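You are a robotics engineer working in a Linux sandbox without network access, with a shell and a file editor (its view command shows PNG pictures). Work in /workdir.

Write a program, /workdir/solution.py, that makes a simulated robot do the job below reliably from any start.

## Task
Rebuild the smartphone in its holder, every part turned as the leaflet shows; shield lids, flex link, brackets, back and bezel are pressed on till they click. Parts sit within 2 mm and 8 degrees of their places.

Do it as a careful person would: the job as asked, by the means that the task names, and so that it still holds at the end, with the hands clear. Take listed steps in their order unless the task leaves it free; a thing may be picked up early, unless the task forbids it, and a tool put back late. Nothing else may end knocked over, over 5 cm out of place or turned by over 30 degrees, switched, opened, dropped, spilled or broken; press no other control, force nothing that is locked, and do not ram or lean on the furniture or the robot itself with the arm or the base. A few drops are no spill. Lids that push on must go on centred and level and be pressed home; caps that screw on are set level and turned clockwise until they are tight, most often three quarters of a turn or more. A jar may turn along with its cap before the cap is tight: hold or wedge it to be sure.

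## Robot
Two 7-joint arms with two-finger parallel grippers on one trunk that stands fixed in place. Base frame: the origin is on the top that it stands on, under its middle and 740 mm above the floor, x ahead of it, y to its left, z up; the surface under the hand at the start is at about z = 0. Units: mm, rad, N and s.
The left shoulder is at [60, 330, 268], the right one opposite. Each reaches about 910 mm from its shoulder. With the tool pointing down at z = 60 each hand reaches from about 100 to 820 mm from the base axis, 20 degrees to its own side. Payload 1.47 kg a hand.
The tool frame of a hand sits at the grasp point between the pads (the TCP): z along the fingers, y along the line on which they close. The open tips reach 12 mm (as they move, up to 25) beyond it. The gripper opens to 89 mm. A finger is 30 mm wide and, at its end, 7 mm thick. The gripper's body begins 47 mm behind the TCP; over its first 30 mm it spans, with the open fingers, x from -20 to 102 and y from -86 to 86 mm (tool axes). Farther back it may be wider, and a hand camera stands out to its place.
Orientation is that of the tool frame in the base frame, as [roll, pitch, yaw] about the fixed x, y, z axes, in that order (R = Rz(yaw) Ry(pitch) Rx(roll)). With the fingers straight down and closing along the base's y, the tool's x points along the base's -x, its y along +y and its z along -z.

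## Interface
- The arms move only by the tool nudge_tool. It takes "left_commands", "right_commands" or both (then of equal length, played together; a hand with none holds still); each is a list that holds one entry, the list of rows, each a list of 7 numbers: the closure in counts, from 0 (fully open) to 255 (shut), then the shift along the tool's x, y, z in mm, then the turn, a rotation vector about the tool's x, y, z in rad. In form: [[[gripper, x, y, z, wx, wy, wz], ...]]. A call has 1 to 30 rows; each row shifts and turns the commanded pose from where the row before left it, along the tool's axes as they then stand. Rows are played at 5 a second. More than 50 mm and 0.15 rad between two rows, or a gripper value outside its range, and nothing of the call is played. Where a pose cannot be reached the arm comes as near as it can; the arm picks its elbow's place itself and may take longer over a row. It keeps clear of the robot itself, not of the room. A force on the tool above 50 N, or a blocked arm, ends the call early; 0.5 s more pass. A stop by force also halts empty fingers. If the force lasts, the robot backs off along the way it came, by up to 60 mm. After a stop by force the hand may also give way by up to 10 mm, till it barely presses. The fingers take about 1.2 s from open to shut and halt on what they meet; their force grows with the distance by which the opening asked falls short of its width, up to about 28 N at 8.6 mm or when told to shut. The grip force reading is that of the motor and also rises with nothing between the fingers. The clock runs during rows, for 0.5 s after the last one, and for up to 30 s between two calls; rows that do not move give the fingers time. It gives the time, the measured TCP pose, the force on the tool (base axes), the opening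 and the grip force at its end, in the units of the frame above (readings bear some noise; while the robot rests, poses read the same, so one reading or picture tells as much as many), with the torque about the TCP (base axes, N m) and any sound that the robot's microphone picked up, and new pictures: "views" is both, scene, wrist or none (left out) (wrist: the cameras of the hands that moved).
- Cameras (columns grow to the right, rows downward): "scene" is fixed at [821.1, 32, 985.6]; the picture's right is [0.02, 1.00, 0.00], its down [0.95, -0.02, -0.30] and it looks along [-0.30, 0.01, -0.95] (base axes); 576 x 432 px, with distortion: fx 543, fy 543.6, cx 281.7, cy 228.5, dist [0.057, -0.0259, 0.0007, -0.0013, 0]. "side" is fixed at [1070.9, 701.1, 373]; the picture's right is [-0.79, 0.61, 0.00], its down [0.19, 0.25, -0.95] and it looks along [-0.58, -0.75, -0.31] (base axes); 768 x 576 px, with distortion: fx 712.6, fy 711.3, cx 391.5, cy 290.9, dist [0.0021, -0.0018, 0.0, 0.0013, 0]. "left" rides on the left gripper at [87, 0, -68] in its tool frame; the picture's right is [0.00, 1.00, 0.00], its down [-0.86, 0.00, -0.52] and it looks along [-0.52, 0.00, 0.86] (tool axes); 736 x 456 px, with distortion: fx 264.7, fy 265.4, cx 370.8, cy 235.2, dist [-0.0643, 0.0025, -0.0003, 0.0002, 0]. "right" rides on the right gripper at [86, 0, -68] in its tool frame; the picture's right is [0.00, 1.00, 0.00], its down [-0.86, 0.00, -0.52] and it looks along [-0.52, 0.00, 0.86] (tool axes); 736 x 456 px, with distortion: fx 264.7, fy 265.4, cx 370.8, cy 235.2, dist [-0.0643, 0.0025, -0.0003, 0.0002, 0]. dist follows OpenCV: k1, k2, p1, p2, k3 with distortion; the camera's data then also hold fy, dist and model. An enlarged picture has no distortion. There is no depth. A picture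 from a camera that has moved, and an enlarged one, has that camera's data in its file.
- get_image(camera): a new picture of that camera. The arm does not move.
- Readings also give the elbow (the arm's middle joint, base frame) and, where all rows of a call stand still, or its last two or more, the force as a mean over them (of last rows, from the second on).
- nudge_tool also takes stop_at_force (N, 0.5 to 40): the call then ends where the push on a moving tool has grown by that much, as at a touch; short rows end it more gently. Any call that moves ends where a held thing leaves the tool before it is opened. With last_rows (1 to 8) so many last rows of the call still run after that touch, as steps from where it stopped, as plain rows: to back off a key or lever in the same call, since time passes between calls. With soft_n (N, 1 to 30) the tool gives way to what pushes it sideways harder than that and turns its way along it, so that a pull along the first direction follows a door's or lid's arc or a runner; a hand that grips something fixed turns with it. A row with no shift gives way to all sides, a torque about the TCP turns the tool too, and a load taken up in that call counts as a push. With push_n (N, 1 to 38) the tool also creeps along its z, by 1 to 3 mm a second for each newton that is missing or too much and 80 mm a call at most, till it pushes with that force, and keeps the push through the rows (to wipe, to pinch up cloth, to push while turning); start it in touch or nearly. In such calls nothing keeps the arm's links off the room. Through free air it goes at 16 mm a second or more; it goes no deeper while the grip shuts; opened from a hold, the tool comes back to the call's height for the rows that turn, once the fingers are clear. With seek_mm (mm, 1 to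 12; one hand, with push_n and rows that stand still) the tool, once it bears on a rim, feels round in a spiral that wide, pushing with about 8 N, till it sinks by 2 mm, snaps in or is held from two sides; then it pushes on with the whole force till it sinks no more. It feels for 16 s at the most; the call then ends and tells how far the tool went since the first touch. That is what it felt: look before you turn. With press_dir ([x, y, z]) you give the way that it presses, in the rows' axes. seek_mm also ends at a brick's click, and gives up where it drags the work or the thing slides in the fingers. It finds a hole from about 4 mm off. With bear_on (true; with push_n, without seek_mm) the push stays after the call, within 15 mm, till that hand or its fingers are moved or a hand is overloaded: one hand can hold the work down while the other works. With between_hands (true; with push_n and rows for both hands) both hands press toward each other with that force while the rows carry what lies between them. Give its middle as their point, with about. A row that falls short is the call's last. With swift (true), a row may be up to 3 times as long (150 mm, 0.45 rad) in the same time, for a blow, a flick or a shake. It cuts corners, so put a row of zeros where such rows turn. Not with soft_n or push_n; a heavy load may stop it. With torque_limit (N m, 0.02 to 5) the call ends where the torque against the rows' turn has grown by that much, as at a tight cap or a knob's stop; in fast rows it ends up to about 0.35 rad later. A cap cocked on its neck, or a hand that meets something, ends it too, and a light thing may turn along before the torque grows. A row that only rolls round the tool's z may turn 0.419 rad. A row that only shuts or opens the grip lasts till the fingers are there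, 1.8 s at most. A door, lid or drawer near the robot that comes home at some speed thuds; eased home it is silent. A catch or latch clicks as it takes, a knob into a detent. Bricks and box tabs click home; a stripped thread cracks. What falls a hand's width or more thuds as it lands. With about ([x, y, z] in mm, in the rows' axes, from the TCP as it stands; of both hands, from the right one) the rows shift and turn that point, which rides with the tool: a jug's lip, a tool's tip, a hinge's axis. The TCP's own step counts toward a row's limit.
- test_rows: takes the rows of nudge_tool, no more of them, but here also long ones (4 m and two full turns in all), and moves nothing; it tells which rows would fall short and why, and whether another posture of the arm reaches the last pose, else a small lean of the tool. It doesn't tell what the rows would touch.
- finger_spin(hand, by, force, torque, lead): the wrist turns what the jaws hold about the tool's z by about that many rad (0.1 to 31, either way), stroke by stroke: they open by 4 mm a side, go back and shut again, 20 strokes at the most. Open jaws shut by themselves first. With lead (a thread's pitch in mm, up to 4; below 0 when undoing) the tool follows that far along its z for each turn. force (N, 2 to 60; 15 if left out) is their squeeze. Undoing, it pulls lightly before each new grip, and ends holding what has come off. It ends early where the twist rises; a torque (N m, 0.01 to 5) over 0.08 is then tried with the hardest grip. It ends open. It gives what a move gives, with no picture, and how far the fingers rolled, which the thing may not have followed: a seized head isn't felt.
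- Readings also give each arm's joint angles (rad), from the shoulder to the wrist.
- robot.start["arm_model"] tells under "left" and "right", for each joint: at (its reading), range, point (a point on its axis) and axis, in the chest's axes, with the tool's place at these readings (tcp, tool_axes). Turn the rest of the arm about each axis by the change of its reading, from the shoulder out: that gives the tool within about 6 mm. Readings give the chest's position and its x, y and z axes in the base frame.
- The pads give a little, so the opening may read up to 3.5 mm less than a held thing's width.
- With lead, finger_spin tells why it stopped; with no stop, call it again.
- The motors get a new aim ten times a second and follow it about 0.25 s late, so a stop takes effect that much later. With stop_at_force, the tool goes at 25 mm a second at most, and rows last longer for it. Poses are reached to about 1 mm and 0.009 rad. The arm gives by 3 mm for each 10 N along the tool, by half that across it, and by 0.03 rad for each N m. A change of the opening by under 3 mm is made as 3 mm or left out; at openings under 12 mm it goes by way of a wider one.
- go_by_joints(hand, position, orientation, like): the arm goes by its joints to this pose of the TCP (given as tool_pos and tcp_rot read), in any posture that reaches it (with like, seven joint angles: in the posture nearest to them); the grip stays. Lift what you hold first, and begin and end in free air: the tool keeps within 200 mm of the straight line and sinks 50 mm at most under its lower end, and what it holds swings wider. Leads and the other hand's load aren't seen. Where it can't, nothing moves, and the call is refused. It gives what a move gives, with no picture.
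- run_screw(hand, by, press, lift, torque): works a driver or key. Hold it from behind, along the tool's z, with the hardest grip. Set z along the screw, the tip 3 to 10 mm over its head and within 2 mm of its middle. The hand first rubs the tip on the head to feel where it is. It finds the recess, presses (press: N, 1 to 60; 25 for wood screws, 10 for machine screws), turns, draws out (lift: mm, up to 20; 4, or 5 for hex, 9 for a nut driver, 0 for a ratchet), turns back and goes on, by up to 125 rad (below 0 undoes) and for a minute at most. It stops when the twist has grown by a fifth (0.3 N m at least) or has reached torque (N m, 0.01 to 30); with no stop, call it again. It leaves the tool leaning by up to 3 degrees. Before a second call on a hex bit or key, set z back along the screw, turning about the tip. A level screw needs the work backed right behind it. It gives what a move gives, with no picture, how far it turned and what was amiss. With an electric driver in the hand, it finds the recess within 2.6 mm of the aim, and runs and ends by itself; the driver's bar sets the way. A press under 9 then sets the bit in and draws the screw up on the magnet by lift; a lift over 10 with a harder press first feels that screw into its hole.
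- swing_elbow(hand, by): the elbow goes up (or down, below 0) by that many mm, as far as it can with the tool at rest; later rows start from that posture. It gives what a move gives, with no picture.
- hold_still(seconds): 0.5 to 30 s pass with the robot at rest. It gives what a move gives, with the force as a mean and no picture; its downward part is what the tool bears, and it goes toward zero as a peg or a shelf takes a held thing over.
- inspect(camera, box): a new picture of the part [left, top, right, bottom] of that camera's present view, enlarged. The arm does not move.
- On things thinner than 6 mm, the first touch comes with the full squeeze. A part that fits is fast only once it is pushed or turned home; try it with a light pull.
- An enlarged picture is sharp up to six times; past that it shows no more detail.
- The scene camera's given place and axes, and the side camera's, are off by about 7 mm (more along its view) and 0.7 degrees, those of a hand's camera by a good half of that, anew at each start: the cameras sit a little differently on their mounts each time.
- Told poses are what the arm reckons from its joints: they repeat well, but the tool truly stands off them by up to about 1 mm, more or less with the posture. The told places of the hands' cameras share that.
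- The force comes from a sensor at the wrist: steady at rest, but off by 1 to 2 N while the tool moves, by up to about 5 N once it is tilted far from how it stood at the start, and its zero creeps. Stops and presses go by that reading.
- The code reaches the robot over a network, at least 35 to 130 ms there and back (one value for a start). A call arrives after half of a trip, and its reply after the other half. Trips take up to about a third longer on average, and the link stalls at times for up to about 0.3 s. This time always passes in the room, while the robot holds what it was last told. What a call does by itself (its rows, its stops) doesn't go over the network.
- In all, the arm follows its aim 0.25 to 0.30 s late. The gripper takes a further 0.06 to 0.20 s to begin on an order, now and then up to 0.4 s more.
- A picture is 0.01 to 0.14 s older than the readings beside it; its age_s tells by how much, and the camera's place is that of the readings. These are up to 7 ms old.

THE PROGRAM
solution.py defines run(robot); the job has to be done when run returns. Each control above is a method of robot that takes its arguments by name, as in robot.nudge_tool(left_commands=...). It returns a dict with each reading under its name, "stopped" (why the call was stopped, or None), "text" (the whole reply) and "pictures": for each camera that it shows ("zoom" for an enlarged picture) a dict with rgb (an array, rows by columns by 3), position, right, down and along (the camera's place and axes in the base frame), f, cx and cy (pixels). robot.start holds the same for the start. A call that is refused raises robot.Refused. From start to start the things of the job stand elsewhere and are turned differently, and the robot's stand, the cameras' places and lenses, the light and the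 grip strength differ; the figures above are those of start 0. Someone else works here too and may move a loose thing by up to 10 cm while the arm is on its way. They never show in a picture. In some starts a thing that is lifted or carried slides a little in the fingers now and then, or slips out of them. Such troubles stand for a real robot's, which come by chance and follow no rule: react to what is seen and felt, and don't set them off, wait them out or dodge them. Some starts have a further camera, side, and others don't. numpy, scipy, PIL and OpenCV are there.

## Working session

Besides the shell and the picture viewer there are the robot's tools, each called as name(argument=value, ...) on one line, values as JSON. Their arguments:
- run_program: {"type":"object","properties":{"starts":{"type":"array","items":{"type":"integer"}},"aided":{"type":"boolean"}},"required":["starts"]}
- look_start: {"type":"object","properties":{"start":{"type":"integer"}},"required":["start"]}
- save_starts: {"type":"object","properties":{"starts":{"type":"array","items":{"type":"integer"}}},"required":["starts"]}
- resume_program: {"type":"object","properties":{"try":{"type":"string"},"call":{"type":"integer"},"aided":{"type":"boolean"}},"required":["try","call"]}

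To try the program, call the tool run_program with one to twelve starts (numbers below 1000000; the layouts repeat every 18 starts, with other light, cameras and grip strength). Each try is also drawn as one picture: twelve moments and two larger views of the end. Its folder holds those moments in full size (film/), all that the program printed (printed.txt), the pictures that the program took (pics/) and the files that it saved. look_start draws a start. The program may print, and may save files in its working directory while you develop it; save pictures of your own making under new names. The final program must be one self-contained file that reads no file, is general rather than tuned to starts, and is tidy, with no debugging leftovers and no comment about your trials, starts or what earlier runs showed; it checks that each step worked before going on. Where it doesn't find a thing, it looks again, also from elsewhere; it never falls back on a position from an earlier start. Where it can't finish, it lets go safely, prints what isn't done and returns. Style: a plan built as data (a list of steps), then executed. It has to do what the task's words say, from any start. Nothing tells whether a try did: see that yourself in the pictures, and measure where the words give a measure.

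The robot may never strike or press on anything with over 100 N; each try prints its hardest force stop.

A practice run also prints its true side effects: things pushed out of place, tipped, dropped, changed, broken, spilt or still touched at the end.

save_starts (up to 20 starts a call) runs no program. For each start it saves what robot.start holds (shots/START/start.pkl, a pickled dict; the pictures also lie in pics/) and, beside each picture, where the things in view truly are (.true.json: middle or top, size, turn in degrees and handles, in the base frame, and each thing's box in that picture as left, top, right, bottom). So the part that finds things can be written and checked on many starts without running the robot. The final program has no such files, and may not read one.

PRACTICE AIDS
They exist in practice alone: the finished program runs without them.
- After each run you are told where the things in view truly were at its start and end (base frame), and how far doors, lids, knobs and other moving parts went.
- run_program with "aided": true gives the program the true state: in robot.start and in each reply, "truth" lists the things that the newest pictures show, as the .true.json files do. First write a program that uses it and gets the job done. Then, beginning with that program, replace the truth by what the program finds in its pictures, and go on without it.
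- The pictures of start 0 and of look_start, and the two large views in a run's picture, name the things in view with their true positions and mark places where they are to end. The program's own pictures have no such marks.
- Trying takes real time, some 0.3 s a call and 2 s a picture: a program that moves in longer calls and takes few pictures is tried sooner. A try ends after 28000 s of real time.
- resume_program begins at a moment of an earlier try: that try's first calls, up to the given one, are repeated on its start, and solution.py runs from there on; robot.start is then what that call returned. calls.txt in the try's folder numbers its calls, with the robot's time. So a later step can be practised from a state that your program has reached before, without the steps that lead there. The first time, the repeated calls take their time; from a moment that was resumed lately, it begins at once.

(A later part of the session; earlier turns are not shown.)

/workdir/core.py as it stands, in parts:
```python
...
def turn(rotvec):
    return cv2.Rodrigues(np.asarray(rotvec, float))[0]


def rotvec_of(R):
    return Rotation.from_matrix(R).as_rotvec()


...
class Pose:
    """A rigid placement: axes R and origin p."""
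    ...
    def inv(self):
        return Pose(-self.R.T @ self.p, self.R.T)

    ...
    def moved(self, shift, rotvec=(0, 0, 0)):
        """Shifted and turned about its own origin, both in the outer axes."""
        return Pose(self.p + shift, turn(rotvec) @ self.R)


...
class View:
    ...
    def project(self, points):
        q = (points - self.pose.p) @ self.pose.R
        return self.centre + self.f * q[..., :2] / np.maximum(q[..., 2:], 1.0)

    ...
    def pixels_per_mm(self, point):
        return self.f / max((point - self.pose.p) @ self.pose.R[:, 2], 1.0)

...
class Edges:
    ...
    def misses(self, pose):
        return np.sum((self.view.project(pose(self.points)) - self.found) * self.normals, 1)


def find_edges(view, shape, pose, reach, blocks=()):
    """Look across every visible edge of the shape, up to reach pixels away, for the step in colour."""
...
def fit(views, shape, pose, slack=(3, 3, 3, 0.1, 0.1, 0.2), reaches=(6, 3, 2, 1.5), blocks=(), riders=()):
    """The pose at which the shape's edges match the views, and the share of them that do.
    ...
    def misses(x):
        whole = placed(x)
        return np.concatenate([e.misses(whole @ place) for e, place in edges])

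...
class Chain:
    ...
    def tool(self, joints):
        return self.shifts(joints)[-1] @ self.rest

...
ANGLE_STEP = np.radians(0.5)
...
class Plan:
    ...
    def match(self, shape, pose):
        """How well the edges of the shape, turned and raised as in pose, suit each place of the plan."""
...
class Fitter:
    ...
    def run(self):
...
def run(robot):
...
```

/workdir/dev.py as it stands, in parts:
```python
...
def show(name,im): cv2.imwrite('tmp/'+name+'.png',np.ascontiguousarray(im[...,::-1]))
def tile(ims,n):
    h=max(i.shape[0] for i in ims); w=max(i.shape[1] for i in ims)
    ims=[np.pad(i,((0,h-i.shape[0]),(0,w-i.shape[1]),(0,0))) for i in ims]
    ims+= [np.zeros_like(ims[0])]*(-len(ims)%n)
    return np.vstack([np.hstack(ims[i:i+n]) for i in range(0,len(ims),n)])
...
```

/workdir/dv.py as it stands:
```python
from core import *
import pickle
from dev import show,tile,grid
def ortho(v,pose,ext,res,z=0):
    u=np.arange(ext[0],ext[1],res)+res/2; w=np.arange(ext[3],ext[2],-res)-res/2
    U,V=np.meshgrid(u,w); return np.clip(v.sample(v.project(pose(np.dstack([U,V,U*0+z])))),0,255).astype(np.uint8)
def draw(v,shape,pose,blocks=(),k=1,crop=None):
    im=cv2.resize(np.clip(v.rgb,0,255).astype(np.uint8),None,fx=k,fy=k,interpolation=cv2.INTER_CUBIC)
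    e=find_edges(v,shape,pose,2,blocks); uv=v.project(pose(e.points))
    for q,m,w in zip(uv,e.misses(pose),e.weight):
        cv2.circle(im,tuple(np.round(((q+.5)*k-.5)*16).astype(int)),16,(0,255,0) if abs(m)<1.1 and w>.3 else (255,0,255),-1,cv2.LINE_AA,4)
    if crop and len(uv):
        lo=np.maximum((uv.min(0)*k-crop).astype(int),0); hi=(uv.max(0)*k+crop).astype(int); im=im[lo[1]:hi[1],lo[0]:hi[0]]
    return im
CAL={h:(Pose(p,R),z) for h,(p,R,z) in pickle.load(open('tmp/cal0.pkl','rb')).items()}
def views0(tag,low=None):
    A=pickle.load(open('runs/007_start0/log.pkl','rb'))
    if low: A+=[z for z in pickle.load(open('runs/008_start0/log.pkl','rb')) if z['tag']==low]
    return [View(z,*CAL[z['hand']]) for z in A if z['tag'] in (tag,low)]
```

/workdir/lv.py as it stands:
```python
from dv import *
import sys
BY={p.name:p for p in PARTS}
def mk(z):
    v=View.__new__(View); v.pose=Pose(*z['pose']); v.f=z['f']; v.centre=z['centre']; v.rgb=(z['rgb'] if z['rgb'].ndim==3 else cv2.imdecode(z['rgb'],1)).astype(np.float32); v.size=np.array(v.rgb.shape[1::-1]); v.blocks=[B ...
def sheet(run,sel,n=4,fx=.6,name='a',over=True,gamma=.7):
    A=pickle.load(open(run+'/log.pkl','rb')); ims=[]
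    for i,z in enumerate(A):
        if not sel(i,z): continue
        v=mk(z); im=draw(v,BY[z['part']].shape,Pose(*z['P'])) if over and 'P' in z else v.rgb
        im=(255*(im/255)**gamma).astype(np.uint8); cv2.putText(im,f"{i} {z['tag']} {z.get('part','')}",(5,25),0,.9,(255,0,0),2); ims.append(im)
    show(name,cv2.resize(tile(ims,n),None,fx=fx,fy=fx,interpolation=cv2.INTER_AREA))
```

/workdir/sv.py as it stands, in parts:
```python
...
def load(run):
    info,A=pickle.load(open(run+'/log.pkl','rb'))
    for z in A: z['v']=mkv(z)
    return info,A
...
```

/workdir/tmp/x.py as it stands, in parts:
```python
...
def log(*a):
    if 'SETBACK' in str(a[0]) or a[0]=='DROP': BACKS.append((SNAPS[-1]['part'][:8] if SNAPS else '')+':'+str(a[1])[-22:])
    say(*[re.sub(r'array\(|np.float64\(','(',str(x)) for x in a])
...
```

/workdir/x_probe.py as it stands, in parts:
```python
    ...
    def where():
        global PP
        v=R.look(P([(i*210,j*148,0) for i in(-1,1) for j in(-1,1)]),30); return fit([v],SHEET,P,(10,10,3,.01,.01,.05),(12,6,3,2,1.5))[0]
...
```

View /workdir/tmp/a.png

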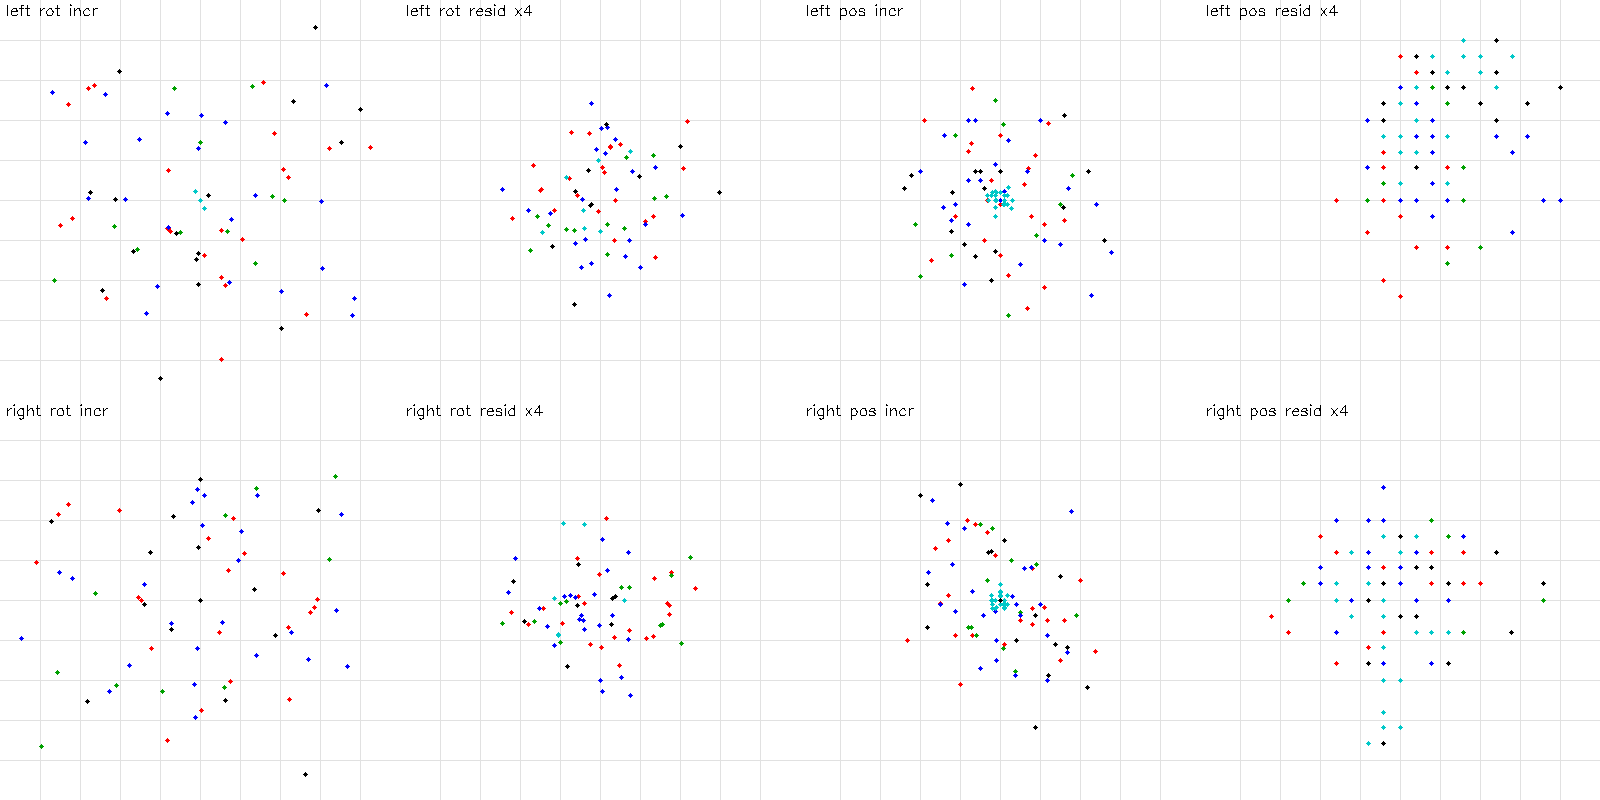

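```bash
cd /workdir && cat > tmp/an_exp.py <<'E'
import pickle,numpy as np
from core import *
np.set_printoptions(precision=2,suppress=True,linewidth=220)
D=pickle.load(open('runs/038_start43/exp.pkl','rb'))
g=np.arange(-1.4,1.41,.03); K=np.stack(np.meshgrid(g,g,g[g>-.01]),-1).reshape(-1,3); n=np.linalg.norm(K,axis=1); K=K[(n>.7)&(n<1.4)]
def peaks(v):
    c=np.concatenate([np.abs(np.exp(2j*np.pi*K[i:i+20000]@v.T).mean(1)) for i in range(0,len(K),20000)]); out=[]
    for _ in range(4):
        i=c.argmax(); out.append((K[i].round(2).tolist(),round(float(np.linalg.norm(K[i])),2),round(float(c[i]),2))); c[(np.linalg.norm(K-K[i],axis=1)<.4)|(np.linalg.norm(K+K[i],axis=1)<.4)]=0
    return out
for side in('left','right'):
    R=[d for d in D if d[0]==side]
    P=[Pose(*d[3]) for d in R]
    keep=[i for i,d in enumerate(R) if not d[1].startswith('down')]
    print(side,'rot abs',peaks(np.array([rotvec_of(P[i].R@P[0].R.T)/ANGLE_STEP for i in keep])))
    print(side,'rot inc',peaks(np.array([rotvec_of(P[i].R@P[i-1].R.T)/ANGLE_STEP for i in keep[1:]])))
    print(side,'pos abs',peaks(np.array([P[i].p-P[0].p for i in range(len(P))])))
    print(side,'pos inc',peaks(np.array([P[i].p-P[i-1].p for i in keep[1:]])))
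E
python tmp/an_exp.py
```

```text
left rot abs [([0.01, -0.02, 0.94], 0.94, 0.59), ([1.36, -0.05, 0.07], 1.36, 0.4), ([-0.65, 0.67, 0.04], 0.93, 0.39), ([-0.53, -0.92, 0.64], 1.24, 0.37)]
left rot inc [([0.01, 0.01, 0.97], 0.97, 0.75), ([0.01, 1.39, 0.04], 1.39, 0.49), ([0.7, 0.67, 0.04], 0.97, 0.46), ([-0.71, -0.68, 0.97], 1.38, 0.45)]
left pos abs [([-0.02, 0.01, 0.7], 0.7, 0.48), ([0.97, -0.08, 0.04], 0.97, 0.34), ([0.64, 0.7, 0.97], 1.36, 0.33), ([-0.11, 0.01, 1.09], 1.1, 0.29)]
left pos inc [([-0.02, 0.01, 0.7], 0.7, 0.42), ([-0.59, 0.58, 1.12], 1.39, 0.37), ([-1.07, 0.22, 0.37], 1.15, 0.32), ([0.64, 0.61, 0.04], 0.89, 0.32)]
right rot abs [([0.01, 0.97, 0.01], 0.97, 0.46), ([-0.74, 0.73, 0.01], 1.04, 0.45), ([-0.02, -0.02, 0.94], 0.94, 0.37), ([0.73, 0.46, 0.88], 1.23, 0.36)]
right rot inc [([-0.02, -0.02, 0.94], 0.94, 0.62), ([0.7, -0.74, 0.04], 1.02, 0.6), ([-0.74, -0.71, 0.94], 1.39, 0.47), ([0.67, -0.71, 1.0], 1.4, 0.47)]
right pos abs [([0.16, 0.04, 0.94], 0.95, 0.42), ([-0.17, -0.98, 0.97], 1.39, 0.39), ([-0.95, 0.37, 0.01], 1.02, 0.34), ([0.04, 1.03, 0.94], 1.4, 0.33)]
right pos inc [([0.04, 0.01, 0.7], 0.7, 0.53), ([0.04, -0.02, 1.12], 1.12, 0.35), ([-0.14, -1.07, 0.22], 1.1, 0.35), ([-0.35, -0.35, 1.06], 1.17, 0.33)]
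```

```bash
cd /workdir && cat > tmp/an_exp.py <<'E'
import pickle,numpy as np
from core import *
np.set_printoptions(precision=2,suppress=True,linewidth=220)
D=pickle.load(open('runs/038_start43/exp.pkl','rb'))
def rule(e,q,kind):
    if kind=='round': return q*np.round(e/q)
    if kind=='min': return np.where(np.abs(e)<q/2,0,np.where(np.abs(e)<q,np.sign(e)*q,e))
    if kind=='dead': return np.where(np.abs(e)<q/2,0,e)
    n=np.linalg.norm(e,axis=1,keepdims=True)+1e-9
    if kind=='nmin': return np.where(n<q/2,0,np.where(n<q,e/n*q,e))
    if kind=='nround': return e/n*q*np.round(n/q)
for side in('left','right'):
  R=[d for d in D if d[0]==side][:36]
  P=[Pose(*d[3]) for d in R]; A=[Pose(*d[2]) for d in R]
  for what in('rot','pos'):
    f=(lambda p:rotvec_of(p.R@A[0].R.T)/ANGLE_STEP) if what=='rot' else (lambda p:p.p-A[0].p)
    p,a=np.array([f(x) for x in P]),np.array([f(x) for x in A]); off=(p-a).mean(0); p=p-off
    res=[]
    for kind in('round','min','dead','nmin','nround'):
      for ticks in((1,),(.5,1),(.25,.75,1),(.33,.67,1)):
        for phi in range(0,90,3):
          T=turn(np.radians(phi)*Z)
          for q in(.9,1,1.03,1.1):
            s=p[:-1]@T
            for t in(*ticks,1,1): s=s+rule((a[:-1]+t*(a[1:]-a[:-1]))@T-s,q,kind)
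            e=s@T.T-p[1:]
            res.append((round(float(np.abs(e[:,:2]).mean()),3),round(float(np.abs(e[:,2]).mean()),3),kind,ticks,phi,q))
    print(side,what,'base',np.abs(p-a).mean(0)); [print('   ',r) for r in sorted(res)[:3]]
E
python tmp/an_exp.py
```

```text
left rot base [0.24 0.21 0.11]
    (0.186, 0.119, 'min', (1,), 45, 1.1)
    (0.19, 0.099, 'dead', (1,), 42, 1.1)
    (0.191, 0.099, 'dead', (1,), 45, 1.1)
left pos base [0.17 0.33 0.15]
    (0.235, 0.123, 'dead', (0.5, 1), 0, 0.9)
    (0.235, 0.123, 'dead', (0.5, 1), 0, 1)
    (0.235, 0.123, 'dead', (1,), 0, 0.9)
right rot base [0.29 0.15 0.12]
    (0.163, 0.102, 'round', (0.25, 0.75, 1), 45, 1)
    (0.163, 0.102, 'round', (0.33, 0.67, 1), 45, 1)
    (0.163, 0.102, 'round', (0.5, 1), 45, 1)
right pos base [0.3  0.19 0.22]
    (0.239, 0.172, 'dead', (0.5, 1), 78, 0.9)
    (0.242, 0.172, 'dead', (1,), 78, 0.9)
    (0.242, 0.177, 'dead', (1,), 81, 1.03)
```

```bash
cd /workdir && cat > tmp/v.py <<'E'
from lv import *
np.set_printoptions(precision=2,suppress=True,linewidth=220)
for run,pairs in(('037_start41',[(148,149)]),('037_start52',[(452,453),(432,433),(550,551)]),('037_start50',[(245,246),(252,253),(269,270),(276,277)]),('037_start48',[(268,269),(275,276)]),('037_start45',[(315,316)])):
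    A=pickle.load(open(f'runs/{run}/log.pkl','rb'))
    for i,j in pairs:
        shape=BY[A[i]['part']].shape; ref=Pose(*A[i]['tool']).inv@Pose(*A[i]['P']); out=[]
        for k in(i,j):
            v=mk(A[k]); res=[]
            for d in((0,0,0),(1.5,0,0),(0,0,1.5),(-1.5,0,0),(.7,0,.7)):
                p,s=fit([v],shape,v.tool@ref.moved(d),(3,3,3,.02,.02,.02),(7,3,2,1.5,1.5))
                res.append((s,(v.tool.inv@p).p-ref.p,np.degrees(rotvec_of((v.tool.inv@p).R@ref.R.T))))
            s,d,r=max(res,key=lambda t:t[0]); out.append(f'{d} {r} {s:.2f} ppm {v.pixels_per_mm(v.tool.p):.1f}')
        print(run[-2:],A[i]['part'][:6],*out,sep=' | ')
E
python tmp/v.py
```

```text
41 | vibrat | [-0.16 -0.    0.13] [ 0.   -0.22  0.  ] 1.00 ppm 14.6 | [-0.32  0.01  1.71] [-0.14 -0.4   0.14] 0.87 ppm 7.2
52 | finger | [ 0.33 -0.03 -0.38] [0.12 0.04 0.03] 0.80 ppm 14.1 | [ 0.36 -0.03  1.41] [ 0.02  0.24 -0.17] 0.84 ppm 6.8
52 | vibrat | [ 0.47 -0.   -0.55] [-0.04  0.02  0.05] 0.96 ppm 13.3 | [ 0.56  0.3  -0.66] [-0.03 -0.35  0.02] 0.97 ppm 6.6
52 | back | [-1.98  0.42  1.47] [-0.22 -0.33  0.25] 0.96 ppm 2.9 | [-1.55  0.28  1.18] [-0.04 -0.27  0.32] 0.93 ppm 2.0
50 | back | [-0.12 -0.09  0.47] [-0.15 -0.33 -0.1 ] 0.98 ppm 2.9 | [ 0.09 -0.22  0.44] [-0.13 -0.31 -0.07] 0.98 ppm 1.9
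50 | back | [-0.2  -0.23  0.75] [-0.22 -0.61 -0.25] 0.98 ppm 2.9 | [ 0.14 -0.37  0.74] [-0.22 -0.57 -0.2 ] 0.98 ppm 1.9
50 | back | [-0.09  0.01  0.31] [-0.05 -0.17  0.  ] 0.99 ppm 2.9 | [ 0.09 -0.1   0.29] [ 0.05 -0.19  0.04] 0.98 ppm 1.9
50 | back | [-0.1  -0.    0.26] [ 0.01 -0.14 -0.  ] 0.98 ppm 2.9 | [ 0.15 -0.14  0.26] [-0.02 -0.12  0.03] 0.97 ppm 1.9
48 | back | [-1.66  0.01  0.48] [-0.12  0.4  -0.03] 0.97 ppm 3.0 | [-1.42 -0.11  0.44] [-0.26  0.49  0.02] 0.95 ppm 2.0
48 | back | [-0.22 -0.    0.27] [ 0.09 -0.16 -0.01] 0.98 ppm 3.0 | [ 1.03 -0.09 -0.03] [ 0.21 -0.27  0.04] 0.95 ppm 2.0
45 | back | [-0.21  0.02  0.31] [ 0.05 -0.18  0.  ] 0.96 ppm 3.0 | [-0.05 -0.05  0.39] [-0.25  0.07  0.01] 0.95 ppm 1.9
```

```bash
cd /workdir
awk '/== small shield lid/{f=1} f' runs/037_start43/log.txt | sed -E 's/ +/ /g' | grep -v "frame \[" | sed -n '8,42p' | cut -c1-140; python - <<'E'
import pickle,numpy as np
D=pickle.load(open('runs/038_start43/exp.pkl','rb'))
for m in('direct','long','down1'):
    print(m,np.std([d[4] for d in D if d[1]==m and d[0]=='left'],axis=0).round(2))
E
cat x_drop.py; sed -n 1,63p src/d_0kin.py
```

```text
 shut 15.2 16.2 [0. 0.6 0. ]
[233] held [-0.02 0.2 -0.01] [ 0.58 -1.04 0.28] 1.0 15.2
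[234] held [ 0.06 -0.04 0. ] [-0.2 -0.07 0.15] 0.99 15.2
[235] steer 0.45 0.04 [-0. -0. -6.] [2. 2. 0.]
 steer 0.42 0.09 [-1. 0. 1.] [-1. -3. 0.]
 steer 0.66 0.07 [-0. -0. 0.] [ 0. -3. 0.]
 steer 0.17 0.06 [ 1. -0. -0.] [0. 5. 0.]
 steer 0.65 0.09 [-1. -0. 0.] [-1. -2. 0.]
 steered [0.2 0.68 3.79] [-0.6 -0.1 -0.1]
 down [ 0.09 -0.1 3.59] 0.11 2.2
[237] seat small shield lid [-0.04 -0.28 2.21] [-0. -0.1 1.2] 1.44 0.83
 touch 2.03 [-0.2 0.1 2.7]
 press -0.27 [ 0. -2.1 34.7] False 
SETBACK it did not go home
== small shield lid 1286.3
[238][239] close small shield lid [446.18 113.67 32.82] [('small shi', ([454.09, 116.36, 34.7 ]), 0, (0.73))]
 choose left cost 0.58 0.01 w 15 tool [-0.09 2.36 25.23] [ 124.5 -124.5 6.4] seat False lift 0.0 0.0 pitch 0.0
[240][241] refit [0.51 0.04 0. ] 0.96
 above wanted 2.1
SETBACK the fingers met something
== small shield lid 1309.4
[242][243] close small shield lid [454.09 116.36 34.7 ] [('small shi', ([453.49, 115.86, 34.46]), 0, (0.8))]
 choose left cost 4.46 0.01 w 15 tool [-0.07 2.57 25.26] [ 124.2 -124.2 6.9] seat False lift 0.0 0.0 pitch 0.0
[244][245] refit [-0.05 -0.12 0. ] 0.92
 above wanted 2.04
SETBACK the fingers met something
== small shield lid 1329.2
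[246][247] close small shield lid [453.49 115.86 34.46] [('small shi', ([453.28, 115.92, 34.46]), 0, (0.76))]
 push [ 2.09 -7.23 0.99] [ 6. 0.3 -4.6] 3.32 [31.72 39. 27.63] [127.3 127.3 0. ] 4.2
 pushed -3.88 [ 0.1 0.4 -0.1] None
 pushed -2.68 [0.3 1.8 0.1] None
 pushed -2.18 [0.5 3.2 0.4] None
 pushed -1.89 [0.6 3.7 0.5] None
 pushed -1.79 [0.8 5.3 1. ] None
 pushed -1.19 [0.8 5.9 1.4] None
direct [0.16 0.18 0.19]
long [0.13 0.2  0.14]
down1 [0.16 0.26 0.17]

# practice only: let go of parts on the way, to exercise the recovery
RNG=None; DROPS={}
_carry=Fitter.carry
def carry(self,goal,low):
    global RNG
    arm=self.arm
    if RNG is None: RNG=np.random.default_rng(int(abs(arm.robot.start['left_tool_pos'][0]*1000+arm.robot.start['right_tool_pos'][1]*77+arm.camera.p[0]*1e4))+SEED)
    if self.bench.on_holder(goal.p) and not DROPS.get(self.part) and RNG.random()<RATE:
        DROPS[self.part]=1
        a,b=raised(arm.aim),raised(goal); t=RNG.uniform(.35,1.0); d=unit(b.p-a.p)
        mid=a.moved(t*(b.p-a.p)-20*d,t*rotvec_of(b.R@a.R.T))
        if arm.strain(mid)<5:
            _carry(self,mid,mid); c=arm.closure
            arm.set_opening(min(FULL_WIDTH,arm.width+5)); arm.go(mid.moved(30*d),stride=15,still=2)
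            pose=arm.pose@self.held
            self.stock.expect(self.part,flat(*pose.p[:2],self.bench.frame.p[2] if self.bench.on_holder(pose.p,-20) else self.bench.mat,pose.yaw))
            log('DROP',self.part.name,round(t,2),self.bench.frame.inv(pose.p))
            raise Setback('dropped for practice')
    _carry(self,goal,low)
Fitter.carry=carry


# ---------------------------------------------------------------- an arm's joints
# Links are stood in for by balls (x, y, z, radius): the left upper arm from its shoulder, the hand from the TCP.

UPPER_ARM = np.array([(0, -45, z, 68) for z in range(0, 151, 25)] + [(0, 0, z, 55) for z in range(100, 301, 25)])
HAND = np.array([*((x, y, z, radius) for x, z, radius in ((0, -55, 22), (78, -72, 26)) for y in (-30, 0, 30)),
                 (0, -20, -105, 40), (0, 20, -105, 40), (0, 0, -160, 48), (0, 0, -235, 60)])
WRIST_RADIUS = 65.0


class Chain:
    """The kinematics of one arm, from the robot's own description of it."""

    def __init__(self, start, side):
        model, chest = start["arm_model"][side], Pose(start["chest position"], np.transpose(start["chest axes"]))
        self.points, self.axes = chest(model["point"]), unit(np.array(model["axis"]) @ chest.R.T)
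        self.at, self.limits = np.array(model["at"]), np.array(model["range"])
        self.rest = chest @ Pose(model["tcp"], Rotation.from_matrix(np.transpose(model["tool_axes"])).as_matrix())
        self.shoulder, self.sign = self.points[1], np.sign(self.points[1][1])

    def shifts(self, joints):
        """How each link has moved from where the description has it."""
        turns = [turn(axis * angle) for axis, angle in zip(self.axes, joints - self.at)]
        return [*itertools.accumulate((Pose(p - R @ p, R) for p, R in zip(self.points, turns)), Pose.__matmul__)]

    def tool(self, joints):
        return self.shifts(joints)[-1] @ self.rest

    def balls(self, joints):
        """The middles and radii of the balls that stand in for the upper arm, the wrist and the hand."""
        shifts = self.shifts(joints)
        upper = Pose(self.shoulder, turn(self.axes[0] * joints[0]) @ turn(joints[1] * Y) * (1, self.sign, 1))
        middles = upper(UPPER_ARM[:, :3]), shifts[4](self.points[5]), (shifts[-1] @ self.rest)(HAND[:, :3])
        return np.vstack(middles), np.r_[UPPER_ARM[:, 3], WRIST_RADIUS, HAND[:, 3]]

    def room(self, joints, obstacle):
        middles, radii = self.balls(joints)
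        return np.min(obstacle.distance(middles) - radii)

    def under_wrist(self, joints):
        return self.shifts(joints)[4](self.points[5])[2] - WRIST_RADIUS

    def solve(self, tool, swivel):
        """The joint angles for a tool pose with the third joint at swivel, or None; at 0 the elbow is up."""
        dx, dy, _ = tool.p - self.shoulder
        bearing = np.arctan2(dy, dx)
        joints = np.array([-self.sign * bearing - 0.7 * swivel, 0.4, swivel, 1.8, 0, 0.9,
                           self.sign * wrap(heading(tool) - bearing - np.pi)])
        for _ in range(20):
            shifts = self.shifts(joints)
            now = shifts[-1] @ self.rest
            error = np.r_[tool.p - now.p, 300 * rotvec_of(tool.R @ now.R.T)]
            if np.abs(error).max() < 0.5:
                joints = wrap(joints)
                spare = np.minimum(joints - self.limits[:, 0], self.limits[:, 1] - joints)
                return joints if spare.min() > 0.1 else None
            axes = np.array([s.R @ axis for s, axis in zip(shifts, self.axes)])
            levers = now.p - [s(point) for s, point in zip(shifts, self.points)]
            J = np.hstack([np.cross(axes, levers), 300 * axes]).T * (np.arange(7) != 2)
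            step = np.linalg.solve(J.T @ J + 30 * np.eye(7), J.T @ error)
            joints = joints + step / max(1, np.abs(step).max() / 0.5)
        return None
```

```bash
cd /workdir && cat > tmp/v.py <<'E'
from lv import *
import collections
np.set_printoptions(precision=2,suppress=True,linewidth=220)
R=collections.defaultdict(list)
for s in(37,38,44,47,48,45,50,52,41):
    A=pickle.load(open(f'runs/037_start{s}/log.pkl','rb'))
    for i,z in enumerate(A):
        if z['tag']=='held' and A[i-1]['tag']=='refit':
            shape=BY[z['part']].shape; v=mk(z); ref=v.tool.inv@Pose(*z['P']); res=[]
            for d in((0,0,0),(-.7,0,.7)):
                p,sc=fit([v],shape,v.tool@ref.moved(d),(3,3,3,.02,.02,.02),(7,3,2,1.5,1.5)); res.append((sc,(v.tool.inv@p).p-ref.p,np.degrees(rotvec_of((v.tool.inv@p).R@ref.R.T))))
            sc,d,r=max(res,key=lambda t:t[0]); R[z['part']].append(np.r_[d,sc,np.degrees(rotvec_of(ref.R@(turn(np.round(ref.yaw/np.pi*2)*np.pi/2*Z)@np.diag([1,-1,-1])).T))[:2],ref.p[1] if z['part']!='flex link' else 0])
for k,v in R.items(): print(f'{k[:14]:14}',len(v),'dx,dy,dz,score,rx,ry,y',np.median(v,0),np.std(v,0))
E
time python tmp/v.py
```

```text
earpiece       9 dx,dy,dz,score,rx,ry,y [ 0.04 -0.   -0.04  0.99 -0.09 -0.5   0.24] [0.28 0.01 0.29 0.07 0.21 0.29 0.06]
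front camera   10 dx,dy,dz,score,rx,ry,y [ 0.41  0.01 -0.51  0.89 -0.09 -0.69  0.22] [0.49 0.02 0.37 0.05 0.2  0.35 0.06]
wide camera    10 dx,dy,dz,score,rx,ry,y [-0.41  0.    0.53  0.66 -0.02  0.37  0.2 ] [0.41 0.02 0.42 0.06 0.2  0.41 0.05]
main camera    9 dx,dy,dz,score,rx,ry,y [ 0.92 -0.01 -0.9   0.66  0.05 -0.67  0.2 ] [0.31 0.03 0.27 0.05 0.15 0.46 0.08]
charging board 9 dx,dy,dz,score,rx,ry,y [ 0.34  0.02 -0.38  0.95 -0.19 -0.59  0.17] [0.21 0.02 0.23 0.02 0.28 0.42 0.05]
headphone jack 11 dx,dy,dz,score,rx,ry,y [-1.15  0.05  1.17  0.96  0.07 -1.03  0.22] [0.95 0.12 0.92 0.05 0.12 0.37 0.06]
ringer         10 dx,dy,dz,score,rx,ry,y [ 0.05  0.   -0.05  0.85 -0.06 -0.22  0.2 ] [0.29 0.02 0.3  0.05 0.24 0.37 0.07]
vibration unit 10 dx,dy,dz,score,rx,ry,y [ 0.44  0.01 -0.52  0.99 -0.09 -0.72  0.22] [0.56 0.02 0.58 0.03 0.15 0.36 0.1 ]
antenna        9 dx,dy,dz,score,rx,ry,y [ 0.69  0.01 -0.67  1.   -0.06 -0.51  0.2 ] [0.59 0.02 0.58 0.02 0.12 0.57 0.04]
fingerprint se 10 dx,dy,dz,score,rx,ry,y [ 0.03 -0.   -0.05  0.8  -0.11 -1.51  0.19] [0.28 0.01 0.28 0.02 0.25 0.4  0.06]
main board     9 dx,dy,dz,score,rx,ry,y [ 0.36 -0.01 -0.33  0.98 -0.23 -0.22  0.21] [0.24 0.02 0.23 0.02 0.26 0.18 0.07]
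battery        9 dx,dy,dz,score,rx,ry,y [-0.15  0.    0.17  0.97 -0.    0.19  0.14] [0.08 0.01 0.1  0.01 0.17 0.11 0.06]
small shield l 9 dx,dy,dz,score,rx,ry,y [ 0.07  0.   -0.08  1.   -0.12 -0.53  0.22] [0.22 0.01 0.22 0.   0.56 0.39 0.06]
large shield l 9 dx,dy,dz,score,rx,ry,y [ 0.32  0.01 -0.32  0.99 -0.01 -0.47  0.18] [0.15 0.01 0.14 0.03 0.45 0.33 0.05]
flex link      9 dx,dy,dz,score,rx,ry,y [-0.07 -0.    0.13  0.94 -0.05  0.27  0.  ] [0.25 0.01 0.51 0.02 0.08 0.55 0.  ]
black bracket  9 dx,dy,dz,score,rx,ry,y [-0.33  0.09  0.31  0.99 -0.03  0.87  0.14] [1.14 0.38 0.9  0.05 0.26 0.58 0.07]
silver bracket 8 dx,dy,dz,score,rx,ry,y [ 0.48  0.13 -0.51  0.92 -0.08 -1.19  0.22] [0.46 0.13 0.51 0.07 0.09 1.54 0.2 ]
back           19 dx,dy,dz,score,rx,ry,y [-0.2  -0.    0.33  0.97  0.    0.32  0.15] [0.61 0.14 0.4  0.03 0.16 0.21 0.16]
bezel          6 dx,dy,dz,score,rx,ry,y [-0.26  0.    0.27  0.97 -0.12  0.05  0.21] [0.19 0.01 0.2  0.01 0.33 0.24 0.02]
real	0m4.389s
user	0m4.178s
sys	0m0.201s
```

```bash
cd /workdir && cat > tmp/v.py <<'E'
from lv import *
import collections,re,glob
ims=[]
def crop(z,shape,P,r=13):
    v=mk(z); c=v.project(P(shape.middle)); k=v.pixels_per_mm(P.p); s=400/(2*r*k)
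    M=np.array([[s,0,200-s*c[0]],[0,s,200-s*c[1]]]); im=cv2.warpAffine(v.rgb,M,(400,400),flags=cv2.INTER_CUBIC); im=np.clip(255*(np.clip(im,0,255)/255)**.8,0,255).astype(np.uint8)
    e=find_edges(v,shape,P,1.5)
    if len(e.weight):
        px=v.project(P(e.points)); ok=e.weight*(np.abs(e.misses(P))<.8+.12*k)
        for p,o in zip(px,ok): cv2.circle(im,tuple(int(t) for t in M@np.r_[p,1]),1,(0,255,0) if o>.5 else (255,0,255),-1)
    return im
for s in(37,44):
    A=pickle.load(open(f'runs/037_start{s}/log.pkl','rb'))
    for name in('wide camera','main camera'):
        z=[z for z in A if z['tag']=='held' and z['part']==name][0]; ims.append(crop(z,BY[name].shape,Pose(*z['P'])))
        z=[z for z in A if z['tag']=='refit' and z['part']==name][0]; ims.append(crop(z,BY[name].shape,Pose(*z['P'])))
for name in('vibration unit','headphone jack','fingerprint sensor','ringer'):
    z=[z for z in A if z['tag']=='held' and z['part']==name][0]; ims.append(crop(z,BY[name].shape,Pose(*z['P'])))
show('a',tile(ims,4))
R=collections.defaultdict(list)
for f in glob.glob('runs/037_start*/log.txt'):
    t=None
    for l in open(f):
        if l.startswith('=='): part=l[3:].rsplit(' ',1)[0]
        m=re.match(r'\s+touch ([-\d.]+) ',l)
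        if m: t=float(m[1])
        m=re.match(r'\s+press ([-\d.]+) .*(True|False)',l)
        if m: R[part].append((t,m[2][0]))
for k,v in R.items(): print(k,sorted(t for t,o in v if o=='T'),'FAIL',[t for t,o in v if o=='F'])
E
python tmp/v.py
```

```text
small shield lid [1.15, 1.19, 1.36, 1.39, 1.51, 1.53, 1.62, 1.64, 1.68] FAIL [2.03]
large shield lid [1.2, 1.26, 1.31, 1.34, 1.4, 1.41, 1.64, 1.68, 1.75] FAIL []
battery [] FAIL [1.24, 0.64]
flex link [1.04, 1.19, 1.28, 1.29, 1.36, 1.38, 1.44, 1.56] FAIL []
black bracket [0.94, 0.96, 1.08, 1.13, 1.19, 1.19, 1.46, 1.49] FAIL [1.67]
silver bracket [0.9, 1.1, 1.15, 1.16, 1.22, 1.23, 1.25, 1.27] FAIL []
back [1.14, 1.19, 1.26, 1.27, 1.3, 1.35] FAIL []
bezel [1.13, 1.16, 1.17, 1.19, 1.33, 1.42] FAIL []
main camera [] FAIL [-0.04, 0.25]
charging board [] FAIL [0.21]
main board [] FAIL [0.21]
```

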